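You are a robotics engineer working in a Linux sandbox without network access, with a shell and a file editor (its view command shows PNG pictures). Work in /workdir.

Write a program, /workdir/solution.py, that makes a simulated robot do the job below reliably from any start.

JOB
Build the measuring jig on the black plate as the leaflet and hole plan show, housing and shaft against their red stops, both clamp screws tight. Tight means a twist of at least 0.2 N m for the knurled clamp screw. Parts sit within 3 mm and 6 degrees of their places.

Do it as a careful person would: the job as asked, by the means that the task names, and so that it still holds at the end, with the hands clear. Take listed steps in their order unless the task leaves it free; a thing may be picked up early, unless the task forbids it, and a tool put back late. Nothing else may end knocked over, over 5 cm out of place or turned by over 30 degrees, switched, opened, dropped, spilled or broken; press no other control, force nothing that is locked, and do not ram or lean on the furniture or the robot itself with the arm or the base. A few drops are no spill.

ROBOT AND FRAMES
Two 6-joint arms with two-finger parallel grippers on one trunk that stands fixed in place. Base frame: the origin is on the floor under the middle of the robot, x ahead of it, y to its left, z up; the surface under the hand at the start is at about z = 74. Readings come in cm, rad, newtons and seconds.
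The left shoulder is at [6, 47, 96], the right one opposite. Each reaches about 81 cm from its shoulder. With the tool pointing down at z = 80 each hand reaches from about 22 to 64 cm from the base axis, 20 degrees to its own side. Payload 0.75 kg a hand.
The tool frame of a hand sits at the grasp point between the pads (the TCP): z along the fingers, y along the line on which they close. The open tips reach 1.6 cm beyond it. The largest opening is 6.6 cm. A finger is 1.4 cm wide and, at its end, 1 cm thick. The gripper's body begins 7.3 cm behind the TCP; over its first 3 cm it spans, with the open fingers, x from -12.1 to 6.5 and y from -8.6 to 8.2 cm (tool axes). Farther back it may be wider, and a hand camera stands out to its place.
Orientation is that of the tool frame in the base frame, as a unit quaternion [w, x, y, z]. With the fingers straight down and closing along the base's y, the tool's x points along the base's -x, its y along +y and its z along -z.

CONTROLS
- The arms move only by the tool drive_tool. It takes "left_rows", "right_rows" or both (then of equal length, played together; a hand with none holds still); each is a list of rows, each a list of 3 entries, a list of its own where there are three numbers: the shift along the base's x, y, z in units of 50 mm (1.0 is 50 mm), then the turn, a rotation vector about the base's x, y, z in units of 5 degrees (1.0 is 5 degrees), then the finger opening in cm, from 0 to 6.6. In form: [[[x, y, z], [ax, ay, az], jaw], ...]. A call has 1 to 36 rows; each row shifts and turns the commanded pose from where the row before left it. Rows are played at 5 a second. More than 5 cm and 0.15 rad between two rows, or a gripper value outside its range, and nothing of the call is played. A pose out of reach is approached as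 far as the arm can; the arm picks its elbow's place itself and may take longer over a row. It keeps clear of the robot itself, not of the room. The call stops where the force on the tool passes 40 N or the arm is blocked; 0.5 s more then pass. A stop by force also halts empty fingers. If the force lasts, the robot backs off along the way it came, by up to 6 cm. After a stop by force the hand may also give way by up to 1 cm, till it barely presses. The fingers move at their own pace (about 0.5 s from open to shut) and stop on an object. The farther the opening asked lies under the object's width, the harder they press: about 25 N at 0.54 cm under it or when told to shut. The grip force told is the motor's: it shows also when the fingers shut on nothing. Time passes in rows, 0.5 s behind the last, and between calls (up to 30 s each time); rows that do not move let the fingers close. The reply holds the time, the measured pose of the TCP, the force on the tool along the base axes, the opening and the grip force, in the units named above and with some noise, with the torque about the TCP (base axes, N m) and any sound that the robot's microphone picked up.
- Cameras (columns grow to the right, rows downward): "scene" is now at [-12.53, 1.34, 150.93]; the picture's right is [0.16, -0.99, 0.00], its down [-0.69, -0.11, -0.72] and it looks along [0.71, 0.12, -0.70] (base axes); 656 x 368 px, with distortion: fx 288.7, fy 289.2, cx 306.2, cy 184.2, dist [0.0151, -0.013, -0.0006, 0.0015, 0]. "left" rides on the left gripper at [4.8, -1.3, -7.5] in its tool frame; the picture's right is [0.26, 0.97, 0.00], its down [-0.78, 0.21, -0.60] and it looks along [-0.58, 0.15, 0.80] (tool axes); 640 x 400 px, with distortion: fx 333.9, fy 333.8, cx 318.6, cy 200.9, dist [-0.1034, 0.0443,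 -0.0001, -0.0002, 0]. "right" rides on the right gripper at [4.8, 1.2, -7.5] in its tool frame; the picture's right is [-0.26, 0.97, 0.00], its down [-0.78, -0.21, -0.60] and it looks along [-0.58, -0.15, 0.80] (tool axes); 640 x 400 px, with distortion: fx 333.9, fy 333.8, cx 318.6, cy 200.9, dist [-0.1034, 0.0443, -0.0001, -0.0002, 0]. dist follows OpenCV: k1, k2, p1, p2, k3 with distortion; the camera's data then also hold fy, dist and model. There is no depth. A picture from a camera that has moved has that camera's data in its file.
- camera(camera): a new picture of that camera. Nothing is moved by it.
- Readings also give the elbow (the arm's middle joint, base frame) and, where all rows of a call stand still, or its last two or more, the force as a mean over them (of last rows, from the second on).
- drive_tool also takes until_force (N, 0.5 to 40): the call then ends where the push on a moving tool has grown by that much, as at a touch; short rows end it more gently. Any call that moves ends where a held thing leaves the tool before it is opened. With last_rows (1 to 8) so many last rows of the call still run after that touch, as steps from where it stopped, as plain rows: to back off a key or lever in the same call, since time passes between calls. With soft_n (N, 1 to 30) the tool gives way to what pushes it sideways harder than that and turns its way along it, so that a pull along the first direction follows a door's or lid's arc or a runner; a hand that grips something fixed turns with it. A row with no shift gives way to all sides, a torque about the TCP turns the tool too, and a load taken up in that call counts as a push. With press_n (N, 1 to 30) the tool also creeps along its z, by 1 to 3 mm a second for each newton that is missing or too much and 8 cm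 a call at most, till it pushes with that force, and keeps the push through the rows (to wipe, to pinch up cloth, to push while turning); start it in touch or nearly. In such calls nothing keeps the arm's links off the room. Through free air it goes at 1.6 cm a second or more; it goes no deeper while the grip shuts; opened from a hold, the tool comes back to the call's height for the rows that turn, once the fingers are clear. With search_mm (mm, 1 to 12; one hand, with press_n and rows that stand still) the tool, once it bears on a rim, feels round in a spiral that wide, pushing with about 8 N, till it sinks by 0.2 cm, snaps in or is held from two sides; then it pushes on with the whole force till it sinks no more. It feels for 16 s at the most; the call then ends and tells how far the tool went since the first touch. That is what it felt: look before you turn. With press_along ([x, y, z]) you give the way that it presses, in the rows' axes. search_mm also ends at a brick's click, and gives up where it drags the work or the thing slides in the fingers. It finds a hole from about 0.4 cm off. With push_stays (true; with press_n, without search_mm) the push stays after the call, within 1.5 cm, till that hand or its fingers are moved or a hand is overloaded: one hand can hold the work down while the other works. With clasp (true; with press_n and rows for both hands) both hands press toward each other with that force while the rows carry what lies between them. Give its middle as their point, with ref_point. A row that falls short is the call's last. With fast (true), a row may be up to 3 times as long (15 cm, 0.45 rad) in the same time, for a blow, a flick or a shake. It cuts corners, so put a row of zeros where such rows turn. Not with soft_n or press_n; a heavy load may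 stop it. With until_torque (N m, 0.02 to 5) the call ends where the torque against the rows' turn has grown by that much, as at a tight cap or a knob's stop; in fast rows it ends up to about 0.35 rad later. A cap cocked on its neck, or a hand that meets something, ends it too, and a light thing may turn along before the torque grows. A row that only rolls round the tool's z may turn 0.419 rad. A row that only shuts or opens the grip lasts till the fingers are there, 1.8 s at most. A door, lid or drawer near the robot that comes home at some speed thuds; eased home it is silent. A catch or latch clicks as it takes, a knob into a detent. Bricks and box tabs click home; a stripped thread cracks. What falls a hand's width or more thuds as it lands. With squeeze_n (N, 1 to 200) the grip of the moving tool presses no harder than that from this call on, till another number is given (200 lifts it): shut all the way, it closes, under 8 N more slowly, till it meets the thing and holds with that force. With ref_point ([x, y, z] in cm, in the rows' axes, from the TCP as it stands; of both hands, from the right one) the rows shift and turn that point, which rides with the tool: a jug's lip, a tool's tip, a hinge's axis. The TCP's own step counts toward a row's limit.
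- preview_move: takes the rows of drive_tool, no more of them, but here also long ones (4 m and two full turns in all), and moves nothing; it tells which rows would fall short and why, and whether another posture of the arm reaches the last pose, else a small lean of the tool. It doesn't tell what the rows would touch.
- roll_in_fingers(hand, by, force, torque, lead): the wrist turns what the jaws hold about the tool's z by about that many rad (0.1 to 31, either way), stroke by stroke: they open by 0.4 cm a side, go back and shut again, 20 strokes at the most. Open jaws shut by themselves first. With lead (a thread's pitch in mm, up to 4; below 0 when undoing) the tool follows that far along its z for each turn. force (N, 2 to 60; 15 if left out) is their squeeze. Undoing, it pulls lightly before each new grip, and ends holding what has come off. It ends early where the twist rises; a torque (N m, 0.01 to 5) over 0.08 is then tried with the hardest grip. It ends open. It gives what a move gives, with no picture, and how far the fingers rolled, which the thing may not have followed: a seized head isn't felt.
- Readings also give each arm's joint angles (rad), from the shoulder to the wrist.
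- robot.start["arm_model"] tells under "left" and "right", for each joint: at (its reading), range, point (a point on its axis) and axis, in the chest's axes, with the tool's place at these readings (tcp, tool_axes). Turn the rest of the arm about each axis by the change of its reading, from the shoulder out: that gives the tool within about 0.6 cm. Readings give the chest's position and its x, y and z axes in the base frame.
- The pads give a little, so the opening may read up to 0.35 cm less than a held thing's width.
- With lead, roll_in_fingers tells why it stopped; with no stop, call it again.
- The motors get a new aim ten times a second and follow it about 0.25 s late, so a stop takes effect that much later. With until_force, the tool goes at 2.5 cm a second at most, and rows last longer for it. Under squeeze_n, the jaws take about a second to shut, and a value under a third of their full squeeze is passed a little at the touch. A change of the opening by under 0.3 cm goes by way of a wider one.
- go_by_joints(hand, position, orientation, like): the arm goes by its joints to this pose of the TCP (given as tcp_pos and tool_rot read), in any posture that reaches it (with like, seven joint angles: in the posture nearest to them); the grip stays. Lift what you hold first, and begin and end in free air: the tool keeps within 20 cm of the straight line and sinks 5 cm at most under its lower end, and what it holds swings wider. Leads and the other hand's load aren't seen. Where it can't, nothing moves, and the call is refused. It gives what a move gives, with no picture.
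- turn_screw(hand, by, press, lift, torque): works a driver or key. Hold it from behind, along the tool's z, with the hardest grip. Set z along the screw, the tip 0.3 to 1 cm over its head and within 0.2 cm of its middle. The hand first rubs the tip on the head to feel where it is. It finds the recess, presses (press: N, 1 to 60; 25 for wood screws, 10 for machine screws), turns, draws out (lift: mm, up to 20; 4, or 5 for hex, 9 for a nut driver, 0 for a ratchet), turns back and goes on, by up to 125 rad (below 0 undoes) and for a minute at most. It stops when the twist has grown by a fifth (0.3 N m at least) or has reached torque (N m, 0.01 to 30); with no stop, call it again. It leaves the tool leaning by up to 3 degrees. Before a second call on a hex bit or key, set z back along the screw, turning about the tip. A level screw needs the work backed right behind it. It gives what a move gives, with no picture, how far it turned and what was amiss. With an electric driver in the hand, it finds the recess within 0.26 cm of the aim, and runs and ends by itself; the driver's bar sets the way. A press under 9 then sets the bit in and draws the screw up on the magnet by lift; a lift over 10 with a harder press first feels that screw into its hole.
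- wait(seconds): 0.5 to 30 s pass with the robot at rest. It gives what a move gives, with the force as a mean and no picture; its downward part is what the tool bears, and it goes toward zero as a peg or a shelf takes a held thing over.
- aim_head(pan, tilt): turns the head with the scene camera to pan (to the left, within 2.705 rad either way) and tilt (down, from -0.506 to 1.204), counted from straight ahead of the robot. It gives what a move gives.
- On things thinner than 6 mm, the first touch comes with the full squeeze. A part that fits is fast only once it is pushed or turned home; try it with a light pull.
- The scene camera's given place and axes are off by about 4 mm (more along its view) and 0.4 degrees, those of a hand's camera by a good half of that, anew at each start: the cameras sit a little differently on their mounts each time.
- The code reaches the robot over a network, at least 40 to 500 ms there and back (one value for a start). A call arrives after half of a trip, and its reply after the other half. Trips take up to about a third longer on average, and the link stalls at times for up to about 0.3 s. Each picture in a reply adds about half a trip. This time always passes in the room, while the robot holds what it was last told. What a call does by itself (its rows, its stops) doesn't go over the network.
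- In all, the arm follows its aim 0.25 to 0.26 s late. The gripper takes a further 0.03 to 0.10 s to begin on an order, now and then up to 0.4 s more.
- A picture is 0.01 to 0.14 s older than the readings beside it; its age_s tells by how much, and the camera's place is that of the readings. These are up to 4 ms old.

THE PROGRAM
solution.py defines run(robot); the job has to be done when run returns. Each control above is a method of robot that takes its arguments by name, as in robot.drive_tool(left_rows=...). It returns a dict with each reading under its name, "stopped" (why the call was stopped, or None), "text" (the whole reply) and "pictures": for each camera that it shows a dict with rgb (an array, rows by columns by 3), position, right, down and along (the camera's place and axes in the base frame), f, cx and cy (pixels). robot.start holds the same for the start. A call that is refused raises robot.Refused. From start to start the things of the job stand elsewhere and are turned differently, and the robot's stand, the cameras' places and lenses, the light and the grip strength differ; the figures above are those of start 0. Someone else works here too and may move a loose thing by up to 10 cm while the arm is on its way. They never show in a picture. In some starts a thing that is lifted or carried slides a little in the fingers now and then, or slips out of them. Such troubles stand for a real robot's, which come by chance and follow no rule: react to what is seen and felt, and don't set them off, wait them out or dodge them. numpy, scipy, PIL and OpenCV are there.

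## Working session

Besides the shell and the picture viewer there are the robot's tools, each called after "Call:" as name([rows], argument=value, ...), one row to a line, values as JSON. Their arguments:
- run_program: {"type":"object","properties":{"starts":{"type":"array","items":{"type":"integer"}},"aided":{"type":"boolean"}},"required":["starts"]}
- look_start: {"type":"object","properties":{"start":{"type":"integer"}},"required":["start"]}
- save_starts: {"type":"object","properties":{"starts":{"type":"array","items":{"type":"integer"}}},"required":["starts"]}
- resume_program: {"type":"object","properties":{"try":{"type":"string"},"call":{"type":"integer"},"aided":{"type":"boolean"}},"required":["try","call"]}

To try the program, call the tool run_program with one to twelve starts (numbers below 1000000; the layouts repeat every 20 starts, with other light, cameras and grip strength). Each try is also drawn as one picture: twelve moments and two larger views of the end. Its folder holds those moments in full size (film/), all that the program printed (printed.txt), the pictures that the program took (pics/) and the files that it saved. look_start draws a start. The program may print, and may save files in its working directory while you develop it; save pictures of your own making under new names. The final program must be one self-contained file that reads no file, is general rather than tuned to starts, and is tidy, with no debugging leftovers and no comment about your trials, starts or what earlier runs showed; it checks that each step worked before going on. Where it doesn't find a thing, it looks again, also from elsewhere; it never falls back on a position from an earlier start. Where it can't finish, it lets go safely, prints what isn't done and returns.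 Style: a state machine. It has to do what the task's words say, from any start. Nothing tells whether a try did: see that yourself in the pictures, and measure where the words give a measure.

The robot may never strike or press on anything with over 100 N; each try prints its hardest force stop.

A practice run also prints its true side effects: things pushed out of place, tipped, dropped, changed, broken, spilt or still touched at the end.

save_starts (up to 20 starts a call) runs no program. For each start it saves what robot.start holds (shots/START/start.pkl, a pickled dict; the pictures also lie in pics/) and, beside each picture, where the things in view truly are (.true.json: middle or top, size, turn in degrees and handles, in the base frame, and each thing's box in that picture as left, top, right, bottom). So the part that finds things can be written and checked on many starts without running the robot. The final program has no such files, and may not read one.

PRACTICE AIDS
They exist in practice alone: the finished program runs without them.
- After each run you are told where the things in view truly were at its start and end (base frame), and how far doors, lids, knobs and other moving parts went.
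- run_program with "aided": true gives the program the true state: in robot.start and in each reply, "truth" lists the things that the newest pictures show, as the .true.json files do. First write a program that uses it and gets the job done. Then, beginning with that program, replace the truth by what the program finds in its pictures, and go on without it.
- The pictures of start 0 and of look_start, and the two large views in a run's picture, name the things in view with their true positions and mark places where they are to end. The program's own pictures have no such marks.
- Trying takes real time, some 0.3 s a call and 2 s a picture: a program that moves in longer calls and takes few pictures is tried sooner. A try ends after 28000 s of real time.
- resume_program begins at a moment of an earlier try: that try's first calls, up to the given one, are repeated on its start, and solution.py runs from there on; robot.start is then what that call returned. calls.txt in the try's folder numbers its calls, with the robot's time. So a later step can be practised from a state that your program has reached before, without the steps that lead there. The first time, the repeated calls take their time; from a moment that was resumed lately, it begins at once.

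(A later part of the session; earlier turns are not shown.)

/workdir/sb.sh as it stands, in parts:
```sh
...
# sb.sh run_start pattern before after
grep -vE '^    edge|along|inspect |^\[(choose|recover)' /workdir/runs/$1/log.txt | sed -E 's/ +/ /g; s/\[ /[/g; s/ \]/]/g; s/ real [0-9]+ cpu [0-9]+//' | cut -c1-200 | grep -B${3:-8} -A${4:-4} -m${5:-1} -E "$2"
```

```bash
cd /workdir; for s in 3 4 6 7 9 10 13 15 17 19; do echo "== $s"; grep -E "^\[(put|shove|fetch)|laid|pushed|confirm.*[0-9]\]$|SETBACK|truth|inspect (housing|shaft)" runs/017_start$s/log.txt | sed -E 's/ +/ /g; s/\[ /[/g; s/ \]/]/g' | awk '/^\[(fetch|shove)/{on=($0~/housing|shaft/); if(on) printf "\n%s %s %s %s:",$1,$12,$(NF-5),$(NF-1)} on&&/^\[put/{printf " %s",$NF} on&&/pushed/{s=$0; sub(/ pushed [0-9.]+ /,"",s); sub(/\].*/,"]",s); printf " %s",s} on&&/confirm/{s=$0; sub(/.*\] \[/,"[",s); printf " => %s",s} /inspect (housing|shaft)/{s=$0; sub(/.*\] \[/,"[",s); printf " I%s",s} on&&/SETBACK/{printf " SETBACK"}' | sed -E 's/([0-9]\.[0-9])[0-9]/\1/g'; echo; done
```

```text
== 3

[fetch] shaft right 4d: 0c [-0.3] => [-0.4]
[fetch] housing right 23d: 23d [1.2 1.6 -0.3] [1.1 1.4 -0.5] [-1.6 -1.1 -1.2] [0.4 0.4 0.6] [-0.8 -0.3 -0.2] => [-0.6 -0.4 -0.0] I[-0.5 -0.4 -0.0] I[0.0] I[-0.5 -0.3 0.4] I[0.0] I[-0.5 -0.4 -0.1] I[-0.6] I[-0.4 -0.3 -0.1] I[-0.5] I[-0.6 -0.6 0.2] I[-0.2] I[-0.7 -0.5 -0.1] I[-0.5] I[-0.6 -0.5 -0.0] I[-0.3] I[-0.8 -0.4 -0.4] I[-0.6]
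== 4

[fetch] shaft right 11d: 11d [2.7] [-0.5] => [-0.8]
[fetch] housing left 33c: 34c [0.5 -0.0 2.7] [0.3 0.3 -0.6] [-1.9 -1.9 -0.2] [-1.6 -1.5 -0.4] [-1.5 -1.4 -0.5] [1.0 1.1 -0.9] [-0.2 -0.4 -0.4] => [-0.4 -0.8 -0.9] I[-0.6 -0.9 -1.3] I[-0.6] I[0.2 0.0 -1.7] I[-0.9] I[0.3 0.2 -1.4] I[-0.8]
== 6

[fetch] shaft right 20d: 11d [2.2] [-0.6] => [-1.4]
[fetch] housing right 33c: 34c [2.0 3.6 2.4] [-2.1 -3.4 -1.3] [-2.4 -3.2 -1.6] [-0.8 -1.2 -0.8] => [0.4 0.7 0.9] SETBACK I[-1.3]
[fetch] housing left 22c: 23c
[fetch] housing left 22c: 23c [0.2 0.9 2.6] [-1.2 -0.9 0.7] [-1.4 -1.1 0.6] [-1.5 -1.2 0.4] [-1.4 -1.1 0.2] [-1.3 -1.0 0.0] [-1.4 -1.6 -1.4] [-0.9 -0.9 -0.6] => [0.2 0.1 -0.6] I[-0.2 -0.4 -0.8] I[-1.2] I[-0.3 -0.3 -0.7] I[-1.4] I[-0.5 -0.4 -0.6] I[-0.8]
== 7

[fetch] shaft right 11d: 11d [0.7] [-1.3] [-1.8] [-1.3] => [-1.2]
[fetch] housing right 40c: 40c [2.5 3.0 3.1] [0.0 0.3 -0.0] [-0.4 -0.9 -2.] [-1.6 -2.1 -1.0] [-1.8 -2.2 -0.8] [-1.8 -2.2 -1.1] [-1.4 -1.8 -0.9] [-1.3 -1.7 -0.9] [-1.9 -2. -0.7] [-0.4 -0.6 -2.0] [-2.0 -2.1 -1.0] [-2.3 -2.3 -1.1] [-0.9 -1.2 -0.1] [-0.8 -0.9 -0.7] I[-1.5 -0.8 -0.8] I[-1.2] I[-1.5 -0.9 -0.7] I[-1.0] I[-1.0 -0.2 -0.7] I[-0.8] I[-1.1 -0.0 -0.8] I[-0.7]
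== 9

[fetch] shaft right 0d: 0c [2.4] [0.6] [-0.8] => [-1.3] SETBACK
[shove] shaft right 11d: [-2.5] [-2.4] [-2.3] [-1.8] [-1.5] [-1.3] => [-1.1] I[-1.3]
[fetch] housing right 39c: 40c [1.9 2.1 0.6] [0.8 0.8 0.0] [0.5 0.5 0.0] [0.1 0.1 -0.0] [-0.0 0.0 -0.3] [-0.0 0.1 -0.4] [-0.4 -0.3 0.0] [1.5 1.4 -1.1] [-0.2 -0.0 -0.3] [0.0 0.4 0.2] [-1.7 -1.5 0.1] [-0.4 -0.2 -1.4] [0.2 0.6 -0.5] [-0.2 -0.2 -0.3] => [-0.0 0.7 -0.5] SETBACK I[-1.3]
[shove] housing left 11d: [0.3 1.0 -1.5] [0.2 0.6 -1.2] [0.0 0.3 -1.1] [-0.1 -0.0 -0.9] [-0.3 -0.2 -1.1] => [-0.2 -0.2 -1.3] I[-0.1 -0.0 -1.4] I[-1.4] I[-0.2 -0.1 -1.6] I[-0.9] I[0.0 0.3 -1.6] I[-1.1] I[-0.1 0.3 -1.4] I[-0.7] I[-0.2 0.4 -1.6] I[-0.9]
== 10

[fetch] shaft right 22d: 23d [-1.6] [-0.7] => [-0.7] SETBACK
[shove] shaft right 23d: [-1.1] => [-1.2] I[-0.8]
[fetch] housing right 45c: 45c [0.5 0.7 0.9] [0.6 0.8 1.0] [-1.4 -1.5 -0.4] [-0.6 -0.4 0.2] [-0.8 -0.5 -1.4] [1.5 1.9 0.4] [0.8 1.1 0.1] [0.3 0.4 -0.5] [0.3 0.5 -0.6] [0.4 0.6 -0.3] [-0.3 -0.7 -1.0] => [-0.2 -0.1 -1.0] I[0.7 0.8 -1.1] I[-0.6]
[shove] housing left 34c: [0.6 1.2 0.2] [-0.1 0.2 -0.2] [-0.6 -0.3 -0.4] => [-0.2 -0.3 -0.6] I[0.2 0.3 -0.1] I[-1.1] I[0.0 0.3 -0.4] I[-0.5]
== 13

[fetch] shaft right 10d: 11d [1.2] [1.1] [0.6] [-0.9] => [-1.3]
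[fetch] housing left 40c: 40c [0.6 0.5 2.7] [0.8 1.6 1.5] [-1.4 -2.1 -0.9] [-1.2 -1.4 -1.3] [-0.7 -0.5 -0.9] => [0.4 0.5 0.2] SETBACK I[-1.3]
[shove] housing left 0d: [-1.7 -0.8 0.9] [-0.6 -0.3 -0.9] => [-0.4 -0.6 -1.3] I[-0.1 -0.5 -1.0] I[-1.4]
[fetch] housing left 0d: 0c
[fetch] housing left 0c: 0c [0.2 0.1 3.8] [1.2 1.0 0.7] [0.4 0.3 -0.9] [0.1 0. -1.1] [0.1 -0.0 -1.1] [-1.1 -0.7 -1.1] => [-1.1 -0.8 -1.5] I[-0.6 -0.8 -1.4] I[-1.5] I[-0.3 -0.5 -1.7] I[-1.3] I[-0.3 -0.4 -0.9] I[-1.4] I[-0.4 -0.5 -1.2] I[-1.5] I[-0.5 -0.3 -1.8] I[-1.4]
== 15

[fetch] shaft right 11d: 11d [3.4] [2.0] [1.9] [0.1] [0.0] [0.0] [-1.4] [-0.7] => [-1.6] SETBACK
[shove] shaft right 11d: [-1.7] [1.3] [1.6] [0.0] [-0.0] [-0.2] => [-0.7] I[0.2]
[fetch] housing right 39c: 40c SETBACK I[-0.5]
[fetch] housing right 39c: 40c [3.3 3.7 2.6] [0.4 -0.6 -1.3] [-0.0 -0.0 -0.7] [-0.4 -0.4 -1.3] => [0.5 0.9 -0.9] SETBACK I[-0.7]
[fetch] housing left 11c: 11c
[fetch] housing left 9c: 11c [1.2 1.6 4.0] [-0.9 -0.8 1.4] [-1.5 -1.3 1.1] [-2.0 -2.3 0.6] [-2.0 -2.3 0.5] [-1.4 -1.3 -0.0] [-1.5 -1.3 -0.6] [-1.4 -1.7 -0.3] [-0.9 -1.3 0.1] [-1.2 -1.1 -0.2] => [-0.3 -0.4 -0.0] I[-0.3 -0.3 0.2] I[-0.3] I[-0.2 -0.2 0.3] I[-0.4] I[-0.4 -0.3 0.1] I[-0.9] I[-0.3 -0.2 0.1] I[-0.7] I[-0.4 -0.0 -0.2] I[-0.7]
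== 17

[fetch] shaft right 11d: 11d [4.1] [3.5] [0.1] [0.1] [0.3] [-0.2] => [-0.2] SETBACK
[shove] shaft right 11d: [-1.7] [-0.1] [0.2] [0.3] [-0.1] => [-0.3] I[0.6]
[fetch] housing left 34d: 34d [0.5 0.7 3.6] [-0.2 0.6 -0.4] [-0.0 -0.1 -0.0] [-0.8 -0.9 -0.9] => [-0.8 -0.9 -1.2] I[-0.6 -0.7 -1.1] I[-0.1] I[0.0 0.0 -0.9] I[-0.1] I[-0.1 0.0 -1.1] I[-0.4]
== 19

[fetch] shaft right 11d: 11d [-1.0] => [-1.5]
[fetch] housing right 39d: 39d [0.1 -0.5 1.7] [0.3 -0.2 1.4] [-0.6 -1.3 0.4] [-0.6 -0.9 0.9] [-0.8 -0.9 0.6] [-0.3 -1.1 -0.2] => [-0.1 -1. -0.0] I[-0.2 -0.6 -0.3] I[-1.5] I[-0.2 -0.4 -0.6] I[-1.5] I[-0.4 -0.3 -0.5] I[-1.6]
```

```bash
cd /workdir; ls; wc -l src/*.py; cat build.sh
```

```text
C5.pkl
C6.pkl
a.txt
a16.txt
a17.txt
a6.txt
b.txt
build.sh
calib.py
dv.py
e1.py
fake.py
fx.py
kin.py
lay.py
lg.sh
lint.py
map.py
old
old5.py
pics
pl0.py
pl1.py
q.py
runs
sb.sh
shots
show.py
sight.pkl
smoke.py
solution.py
src
src_ctx4
src_ctx5
src_ctx8
src_ctx9
st.sh
start0
sub.py
t.py
t2.py
t3.py
t4.py
things0.pkl
things1.pkl
things10.pkl
things11.pkl
things12.pkl
things16.pkl
things17.pkl
things18.pkl
things2.pkl
things3.pkl
things6.pkl
things7.pkl
things8.pkl
tp.py
tq.py
ts.py
tune.py
tune2.py
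v
v.png
    17 src/dev_log.py
   166 src/s10_geometry.py
   173 src/s15_shapes.py
   241 src/s20_arm.py
   183 src/s30_view.py
   130 src/s35_fit.py
   111 src/s40_scene.py
   146 src/s42_kinds.py
   231 src/s45_find.py
   278 src/s50_cell.py
   309 src/s55_plan.py
   343 src/s60_work.py
   211 src/s70_job.py
    13 src/x10.py
    19 src/x12.py
    33 src/x6.py
    21 src/x7.py
    28 src/x78.py
     6 src/x8.py
    15 src/x9.py
    55 src/x_common.py
    77 src/xh.py
     1 src/xs.py
  2807 total
#!/bin/bash
# usage: build.sh [extra files in src without .py]
cd /workdir/src; cat s[0-9]*.py $(for f in "$@"; do echo $f.py; done) > ../solution.py; cd ..; python3 lint.py
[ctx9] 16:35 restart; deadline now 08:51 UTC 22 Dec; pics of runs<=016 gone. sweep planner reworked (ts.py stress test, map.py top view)
```

```bash
cd /workdir; cat src/s10_geometry.py src/s20_arm.py
```

```text
"""Builds the measuring jig on the hole plate with two soft arms and three cameras.

Lengths are in cm and angles in rad. Poses are 4x4 matrices, often stacked along leading axes.
The world frame is the plate's: origin in the middle of its top face, x away from the robot,
y to the left and z up.
"""
import collections
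import itertools

import cv2
import numpy as np
from scipy.optimize import least_squares
from scipy.spatial import ConvexHull
from scipy.spatial.transform import Rotation

X, Y, Z = 0, 1, 2
DEG = np.pi / 180
UP = np.array([0.0, 0.0, 1.0])


# ---------------------------------------------------------------------------------------------
# Geometry
# ---------------------------------------------------------------------------------------------

def turn(axis, angle):
    """Pose(s) that turn about one coordinate axis."""
    angle = np.asarray(angle, float)
    i, j = (axis + 1) % 3, (axis + 2) % 3
    out = np.zeros(angle.shape + (4, 4))
    out[..., axis, axis] = out[..., 3, 3] = 1
    out[..., i, i] = out[..., j, j] = np.cos(angle)
    out[..., j, i] = np.sin(angle)
    out[..., i, j] = -np.sin(angle)
    return out


def shift(x=0.0, y=0.0, z=0.0):
    """Pose(s) that only shift."""
    offset = np.stack(np.broadcast_arrays(x, y, z), -1)
    out = np.tile(np.eye(4), offset.shape[:-1] + (1, 1))
    out[..., :3, 3] = offset
    return out


def pose_from(rotation, position):
    out = shift(*position)
    out[:3, :3] = rotation
    return out


def place(pose):
    return pose[..., :3, 3]


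def inverse(pose):
    out = np.zeros_like(pose)
    out[..., :3, :3] = np.swapaxes(pose[..., :3, :3], -1, -2)
    out[..., :3, 3] = -(out[..., :3, :3] @ pose[..., :3, 3:])[..., 0]
    out[..., 3, 3] = 1
    return out


def apply(pose, points):
    """Points (n, 3) carried by the pose(s)."""
    moved = pose[..., :3, :].reshape(-1, 4) @ np.vstack([np.transpose(points), np.ones(len(points))])
    return np.swapaxes(moved.reshape(pose.shape[:-2] + (3, len(points))), -1, -2)


def moved(pose, offset):
    """The pose(s) shifted along the outer axes."""
    return shift(*np.moveaxis(offset, -1, 0)) @ pose


def nudged(pose, step):
    """The pose shifted by step[:3] and turned about its own origin by step[3:], in outer axes."""
    rotation = Rotation.from_rotvec(step[3:]).as_matrix()
    return pose_from(rotation @ pose[:3, :3], place(pose) + step[:3])


def gap(start, end):
    """The step for which nudged(start, step) is end."""
    rotation = end[..., :3, :3] @ np.swapaxes(start[..., :3, :3], -1, -2)
    return np.concatenate([place(end) - place(start), Rotation.from_matrix(rotation).as_rotvec()], -1)


def length(vectors):
    return np.sqrt(np.einsum('...i,...i', vectors, vectors))


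def unit(vectors):
    return vectors / np.maximum(length(vectors), 1e-9)[..., None]


def first(items):
    return items[0]


def grid(*axes):
    """All combinations of the given values, one to a row."""
    return np.stack(np.meshgrid(*axes, indexing='ij'), -1).reshape(-1, len(axes)).astype(float)


class Lookup:
    """A function of space, worked out once on a lattice."""

    def __init__(self, function, low, high, step):
        axes = [np.arange(a, b + step, step) for a, b in zip(low, high)]
        self.low, self.step, self.size = np.array(low), step, np.array([len(axis) for axis in axes])
        self.points = grid(*axes)
        self.values = function(self.points).reshape(self.size)

    def __call__(self, points):
        cells = [(points[..., axis] / self.step + (0.5 - low / self.step)).astype(int) for axis, low in enumerate(self.low)]
        return self.values.ravel()[np.ravel_multi_index(cells, self.size, mode='clip')]


# ---------------------------------------------------------------------------------------------
# Kinematics, in the frame of a shoulder. Joints: waist, upper arm from the vertical, bend of
# the elbow, roll of the forearm, pitch of the wrist, spin of the hand.
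# ---------------------------------------------------------------------------------------------

UPPER_ARM, FOREARM, HAND = 30.594, 30.0, 19.97
ELBOW_CRANK = 0.1974
JOINT_LOW = np.array([-2.2, -1.2, 0.25, -2.0, 0.25, -2.98])
JOINT_HIGH = np.array([2.2, 1.41, 2.7, 2.0, 2.13, 2.98])
FLANGE = turn(Y, np.pi / 2)


def links(joints):
    """Poses of elbow, wrist and tool."""
    waist, upper, bend, roll, pitch, spin = np.moveaxis(joints, -1, 0)
    elbow = turn(Z, waist) @ turn(Y, upper) @ shift(z=UPPER_ARM) @ turn(Y, bend - np.pi / 2)
    wrist = elbow @ shift(x=FOREARM) @ turn(X, roll)
    return elbow, wrist, wrist @ turn(Y, pitch) @ turn(X, spin) @ FLANGE @ shift(z=HAND)


def forward(joints):
    return links(joints)[2]


def backward(tool):
    """Joints for the tool pose(s); beyond the reach the elbow comes out straight."""
    wrist = place(tool) - HAND * tool[..., :3, Z]
    waist = np.arctan2(wrist[..., Y], wrist[..., X])
    span = np.clip(length(wrist), 1.0, UPPER_ARM + FOREARM)
    bend = np.arccos(np.clip((span ** 2 - UPPER_ARM ** 2 - FOREARM ** 2) / (2 * UPPER_ARM * FOREARM), -1, 1))
    upper = (np.arctan2(length(wrist[..., :2]), wrist[..., Z])
             - np.arctan2(FOREARM * np.sin(bend), UPPER_ARM + FOREARM * np.cos(bend)))
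    rest = turn(Y, np.pi / 2 - upper - bend) @ turn(Z, -waist) @ tool @ FLANGE.T
    return np.stack([waist, upper, bend, np.arctan2(rest[..., 1, 0], -rest[..., 2, 0]),
                     np.arccos(np.clip(rest[..., 0, 0], -1, 1)), np.arctan2(rest[..., 0, 1], rest[..., 0, 2])], -1)


def weight_torques(joints, load=0.0):
    """Rough torque (N m) of the arm's weight and of a load (kg) about each joint."""
    elbow, wrist, tool = links(joints)
    torques = np.zeros(np.shape(joints))
    weights = [(place(elbow) / 2, 0.8, 1), ((place(elbow) + place(wrist)) / 2, 0.75, 2),
               ((place(wrist) + place(tool)) / 2, 0.8, 4), (place(tool), load, 4)]
    axes = [(1, elbow[..., :3, Y], 0.0), (2, elbow[..., :3, Y], place(elbow)),
            (3, wrist[..., :3, X], place(wrist)), (4, wrist[..., :3, Y], place(wrist))]
    for (centre, mass, last), (joint, axis, pivot) in itertools.product(weights, axes):
        if joint <= last:
            lever = centre - pivot
            torques[..., joint] += 0.0981 * mass * (lever[..., X] * axis[..., Y] - lever[..., Y] * axis[..., X])
    return torques


# ---------------------------------------------------------------------------------------------
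# One arm: its calibrated model and a controller that allows for the friction in its joints
# ---------------------------------------------------------------------------------------------

FULL_OPENING = 6.6
READ_JOINTS = [0, 1, 3, 4, 5, 6]
SAGGING_JOINTS = [1, 2, 3, 4]
OFFSETS, LENS, SAG, FOOT = slice(0, 6), slice(6, 12), slice(12, 16), slice(16, 22)
ERROR_SPREAD = np.repeat([0.04, 0.18, 0.004, 0.002, 0.35, 0.005], [6, 3, 3, 4, 3, 3])
WAIST, UPPER_JOINT, ELBOW, EASY_JOINTS = 0, 1, 2, [0, 3, 4, 5]
WAG = 0.01
LAG_RANGE = np.array([0.006, 0.03, 0.02, 0.008, 0.008, 0.008])


class Setback(Exception):
    """A step did not work; the state machine looks again and tries anew."""


def camera_pose(picture):
    """Where the robot says that the camera of this picture is, in the base frame."""
    axes = np.array([picture['right'], picture['down'], picture['along']]).T
    return pose_from(Rotation.from_matrix(axes).as_matrix(), picture['position'])


class Arm:
    """`errors` holds how far the joints' readings, the camera's mount and the arm's foot are off,
    and how much the links sag. `trim` is what the latest sight of the plate added to the joints."""

    def __init__(self, robot, side):
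        self.robot, self.side = robot, side
        chest = np.array(robot.start['chest position'])
        self.shoulder = shift(*(chest + robot.start['arm_model'][side]['point'][1]))
        self.mount = inverse(self.read_tool(robot.start)) @ camera_pose(robot.start['pictures'][side])
        self.base = np.eye(4)
        self.errors, self.trim = np.zeros(len(ERROR_SPREAD)), np.zeros(6)
        self.load, self.jaw = 0.0, FULL_OPENING
        self.held, self.grip = None, None
        self.lag_learnt = np.zeros((2, 6))
        self.take(robot.start)
        self.aim, self.aim_known, self.elbow_rests = self.joints.copy(), False, False

    def read_tool(self, reply):
        w, x, y, z = reply[self.side + '_tool_rot']
        return pose_from(Rotation.from_quat([x, y, z, w]).as_matrix(), reply[self.side + '_tcp_pos'])

    def take(self, reply):
        self.reply = reply
        self.joints = backward(inverse(self.shoulder) @ self.read_tool(reply))
        self.opening = reply[self.side + '_opening']

    def bending(self, joints, errors, load):
        angles = np.zeros(np.shape(joints)) + errors[OFFSETS]
        angles[..., SAGGING_JOINTS] += errors[SAG] * weight_torques(joints, load)[..., SAGGING_JOINTS]
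        return angles

    def foot(self, base, errors):
        return nudged(base @ self.shoulder, errors[FOOT])

    def tool(self, joints=None):
        """True pose of the tool in the world at these readings."""
        joints = self.joints if joints is None else joints
        return self.foot(self.base, self.errors) @ forward(joints + self.trim + self.bending(joints, self.errors, self.load))

    def joints_for(self, tool):
        """The readings at which the tool truly has this pose."""
        true = backward(inverse(self.foot(self.base, self.errors)) @ tool)
        joints = true - self.trim - self.bending(true - self.errors[OFFSETS], self.errors, self.load)
        joints[..., 2] = np.where(true[..., 2] > 0, joints[..., 2], 0.0)
        return joints

    def lens(self, errors=None):
        """True pose of the camera in the tool frame."""
        return nudged(self.mount, (self.errors if errors is None else errors)[LENS])

    def lag(self, joints, way):
        """How far the command must lie from the joints for them to slide the given way (-1 or 1); at 0
        friction holds them most surely."""
        torque = weight_torques(joints, self.load)
        middle = torque * [0, -2.65, -1.6, 0, -1.0, 0] + [0, -6, 0, 0, 0, 0]
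        half = np.abs(torque) * [0, 1.45, 2.3, 0, 1.0, 0] + [2, 8.5, 1, 2.5, 2.5, 2.5]
        return (middle + way * half) / 1000 + (self.lag_learnt[1] * (1 + way) + self.lag_learnt[0] * (1 - way)) / 2

    def play(self, aims, jaws=None, **options):
        """Send the command through these joint angles, one to a row unless that is too long a step.
        Returns whether all rows were played."""
        jaws = np.full(len(aims), self.jaw) if jaws is None else jaws
        rows = []
        for aim, jaw in zip(aims, jaws):
            for count in itertools.count(2):
                poses = forward(np.linspace(self.aim, aim, count))
                steps = gap(poses[:-1], poses[1:])
                if length(steps[:, :3]).max() < 4.5 and length(steps[:, 3:]).max() < 0.14:
                    break
            rows += [[(step[:3] / 5).tolist(), (step[3:] / DEG / 5).tolist(), float(jaw)] for step in steps]
            self.aim = aim
        self.jaw = float(jaws[-1])
        for first in range(0, len(rows), 36):
            self.take(self.robot.drive_tool(**{self.side + '_rows': rows[first:first + 36]}, **options))
            if self.reply['stopped'] or any('out of reach' in key or 'fall' in key for key in self.reply):
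                self.lose_aim()
                return False
        return True

    def lose_aim(self):
        self.aim = self.joints + self.lag(self.joints, 0)
        self.aim_known = False

    def find_aim(self):
        """In free air: set the command to a known pose close to where the hand is."""
        joints = np.clip(self.joints + self.lag(self.joints, -1), JOINT_LOW, JOINT_HIGH)
        tool = self.shoulder @ forward(joints)
        x, y, z, w = Rotation.from_matrix(tool[:3, :3]).as_quat()
        self.take(self.robot.go_by_joints(hand=self.side, position=place(tool).tolist(), orientation=[w, x, y, z],
                                          like=self.reply[self.side + '_joint angles']))
        self.aim, self.aim_known = joints, True

    def follow(self, path, learn=True, **options):
        """Lead the joints through these readings. Each joint's slack is taken up before it turns."""
        before, self.elbow_rests = self.joints, False
        path = np.vstack([before, path])
        lag = np.clip(self.aim - before, self.lag(before, -1), self.lag(before, 1))
        aims, way = [], np.zeros(6)
        for k in range(1, len(path)):
            ahead = path[min(k + 2, len(path) - 1)] - path[k - 1]
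            way = np.where(np.abs(ahead) > 0.0006, np.sign(ahead), way)
            lag = np.where(way != 0, self.lag(path[k], way), lag)
            if k == 1 and len(path) > 2:
                aims.append(before + lag)
            aims.append(path[k] + lag)
        if not self.play(aims + aims[-1:], **options):
            return False
        if learn:
            self.learn(path[-1], way)
        return True

    def learn(self, wanted, way):
        """After a move through free air: correct the lags by what the joints fell short."""
        miss = np.clip(wanted - self.joints, -0.01, 0.01) * [0.5, 0.6, 0.6, 0.4, 0.4, 0.4]
        self.lag_learnt = np.clip(self.lag_learnt + np.array([way < -0.9, way > 0.9]) * miss, -LAG_RANGE, LAG_RANGE)

    def insist(self, played):
        if not played:
            raise Setback('the %s arm was stopped: %s' % (self.side, self.reply['stopped'] or 'out of reach'))

    def line(self, goal, pace=0.6):
        """Readings along the straight way from the tool's pose to the goal, `pace` cm to a row."""
        start = self.tool()
        step = gap(start, goal)
        count = int(max(length(step[:3]) / pace, length(step[3:]) / 0.1)) + 1
        return self.joints_for(np.array([nudged(start, step * k / count) for k in range(1, count + 1)]))

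    def slide(self, goal, pace=0.6, **options):
        path = self.line(goal, pace)
        if (path[:, 2] < 0.15).any() or (np.abs(path[:, 5]) > 3.04).any():
            raise Setback('a move would leave the reach of the arm')
        self.insist(self.follow(path, **options))

    def edge(self, point, target, upright=True, learn=True, wag=0.0):
        """One small step of `point` (a pose in the tool frame) toward the target. The elbow rests, and
        so does the stiff shoulder unless the step is to go up or down. The waist may wag on the way."""
        now, free = self.tool() @ point, EASY_JOINTS + [UPPER_JOINT] if upright else EASY_JOINTS
        rates = gap(now, self.tool(self.joints + 0.001 * np.eye(6)[free]) @ point) / 0.001
        weights = np.array([1, 1, 1 if upright else 0.1, 1.5, 1.5, 1.5])
        step = np.zeros(6)
        step[free] = np.linalg.lstsq(np.vstack([rates.T * weights[:, None], 0.6 * np.eye(len(free))]),
                                     np.r_[gap(now, target) * weights, np.zeros(len(free))], rcond=None)[0]
        way, wanted = np.clip(step / 0.002, -1, 1), self.joints + step
        if upright:
            way[UPPER_JOINT] = np.sign(step[UPPER_JOINT])
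        if wag:
            way[WAIST] = 1
        aim = wanted + self.lag(wanted, way)
        aim[ELBOW] = self.aim[ELBOW] if self.elbow_rests else aim[ELBOW]
        self.insist(self.play(aim + np.outer([0, wag, 0, -wag, -wag, 0] if wag else [0, 0], np.eye(6)[WAIST])))
        self.elbow_rests = True
        if learn:
            self.learn(wanted, way)
        LOG('    edge', 'want', gap(now, target)[:3] * 10, 'left', gap(self.tool() @ point, target) * [10, 10, 10, 57, 57, 57], 'F', self.reply[self.side + '_ft_force'], 'dq', (wanted - self.joints) * 1000, learn, wag)

    def settle(self, point, target, across=0.1, height=0.12, tries=6):
        """Correct until `point` is at the target, or the hand has come down on something."""
        heights = []
        for _ in range(tries):
            miss = gap(self.tool() @ point, target)
            heights.append(-miss[Z])
            if len(heights) > 2 and min(heights[-3:]) > max(height, heights[-3] - 0.06):
                break
            if length(miss[:2]) > 0.8 or length(miss[3:]) > 2.5 * DEG:
                self.slide(target @ inverse(point))
            elif abs(miss[Z]) > height or length(miss[:2]) > across:
                self.edge(point, target, abs(miss[Z]) > height)
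            else:
                break

    def hoist(self, point, target):
        """Raise `point` to the height of the target, keeping it plumb under that."""
        for _ in range(9):
            below = gap(self.tool() @ point, target)[Z]
            if below > 0.15:
                self.edge(point, moved(target, min(1.0 - below, 0.2) * UP), learn=False)

    def press(self, point, target, wag=0.0, enough=-0.6):
        """Lower `point` straight toward the target till it sinks no more, or is low enough; returns how far
        above the target that is."""
        height, stalls = gap(target, self.tool() @ point)[Z], 0
        while stalls < 3 and height > enough:
            lead = np.clip(0.6 * height, 0.3 + 0.1 * stalls, 0.7)
            self.edge(point, moved(target, (height - lead) * UP), learn=False, wag=wag * (stalls > 0 and height > 0.2))
            before, height = height, gap(target, self.tool() @ point)[Z]
            stalls = stalls + 1 + (height < 0.15) if before - height < 0.07 else 0
        return height

    def seek(self, point, mouth, short, aside, wag):
        """Draw `point` lightly over the surface, outward from `short` of the mouth of a hole, `aside` of it
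        and wagging. Returns whether it has dropped in."""
        outward = unit((place(mouth) - place(self.base @ self.shoulder)) * [1, 1, 0])
        mouth, along, stalls = moved(mouth, aside * np.cross(UP, outward)), -short, 0
        self.settle(point, moved(mouth, along * outward + 0.3 * UP), 0.12, 0.22, 4)
        miss = gap(mouth, self.tool() @ point)
        for _ in range(14):
            height = miss[Z]
            self.edge(point, moved(mouth, along * outward + (height - 0.3 - 0.04 * min(stalls, 3)) * UP), learn=False, wag=wag * (height < 0.22))
            miss = gap(mouth, self.tool() @ point)
            LOG('      along %.2f at %.2f %.2f h %.2f' % (along, miss[:3] @ outward, np.cross(outward, miss[:3])[Z], miss[Z]))
            if miss[Z] < -0.45:
                return True
            if height - miss[Z] < 0.07:
                stalls += 1
                along += 0.09 * (miss[Z] < 0.3)
                if stalls > 1 and max(along, miss[:3] @ outward) > 0.3:
                    break
        return False

    def relax(self):
        """Stop pushing on what the hand touches."""
        self.insist(self.play([self.joints + self.lag(self.joints, 0)] * 2))

    def set_jaw(self, opening, rows=3, **options):
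        self.insist(self.play([self.aim] * rows, np.full(rows, opening), **options))
```

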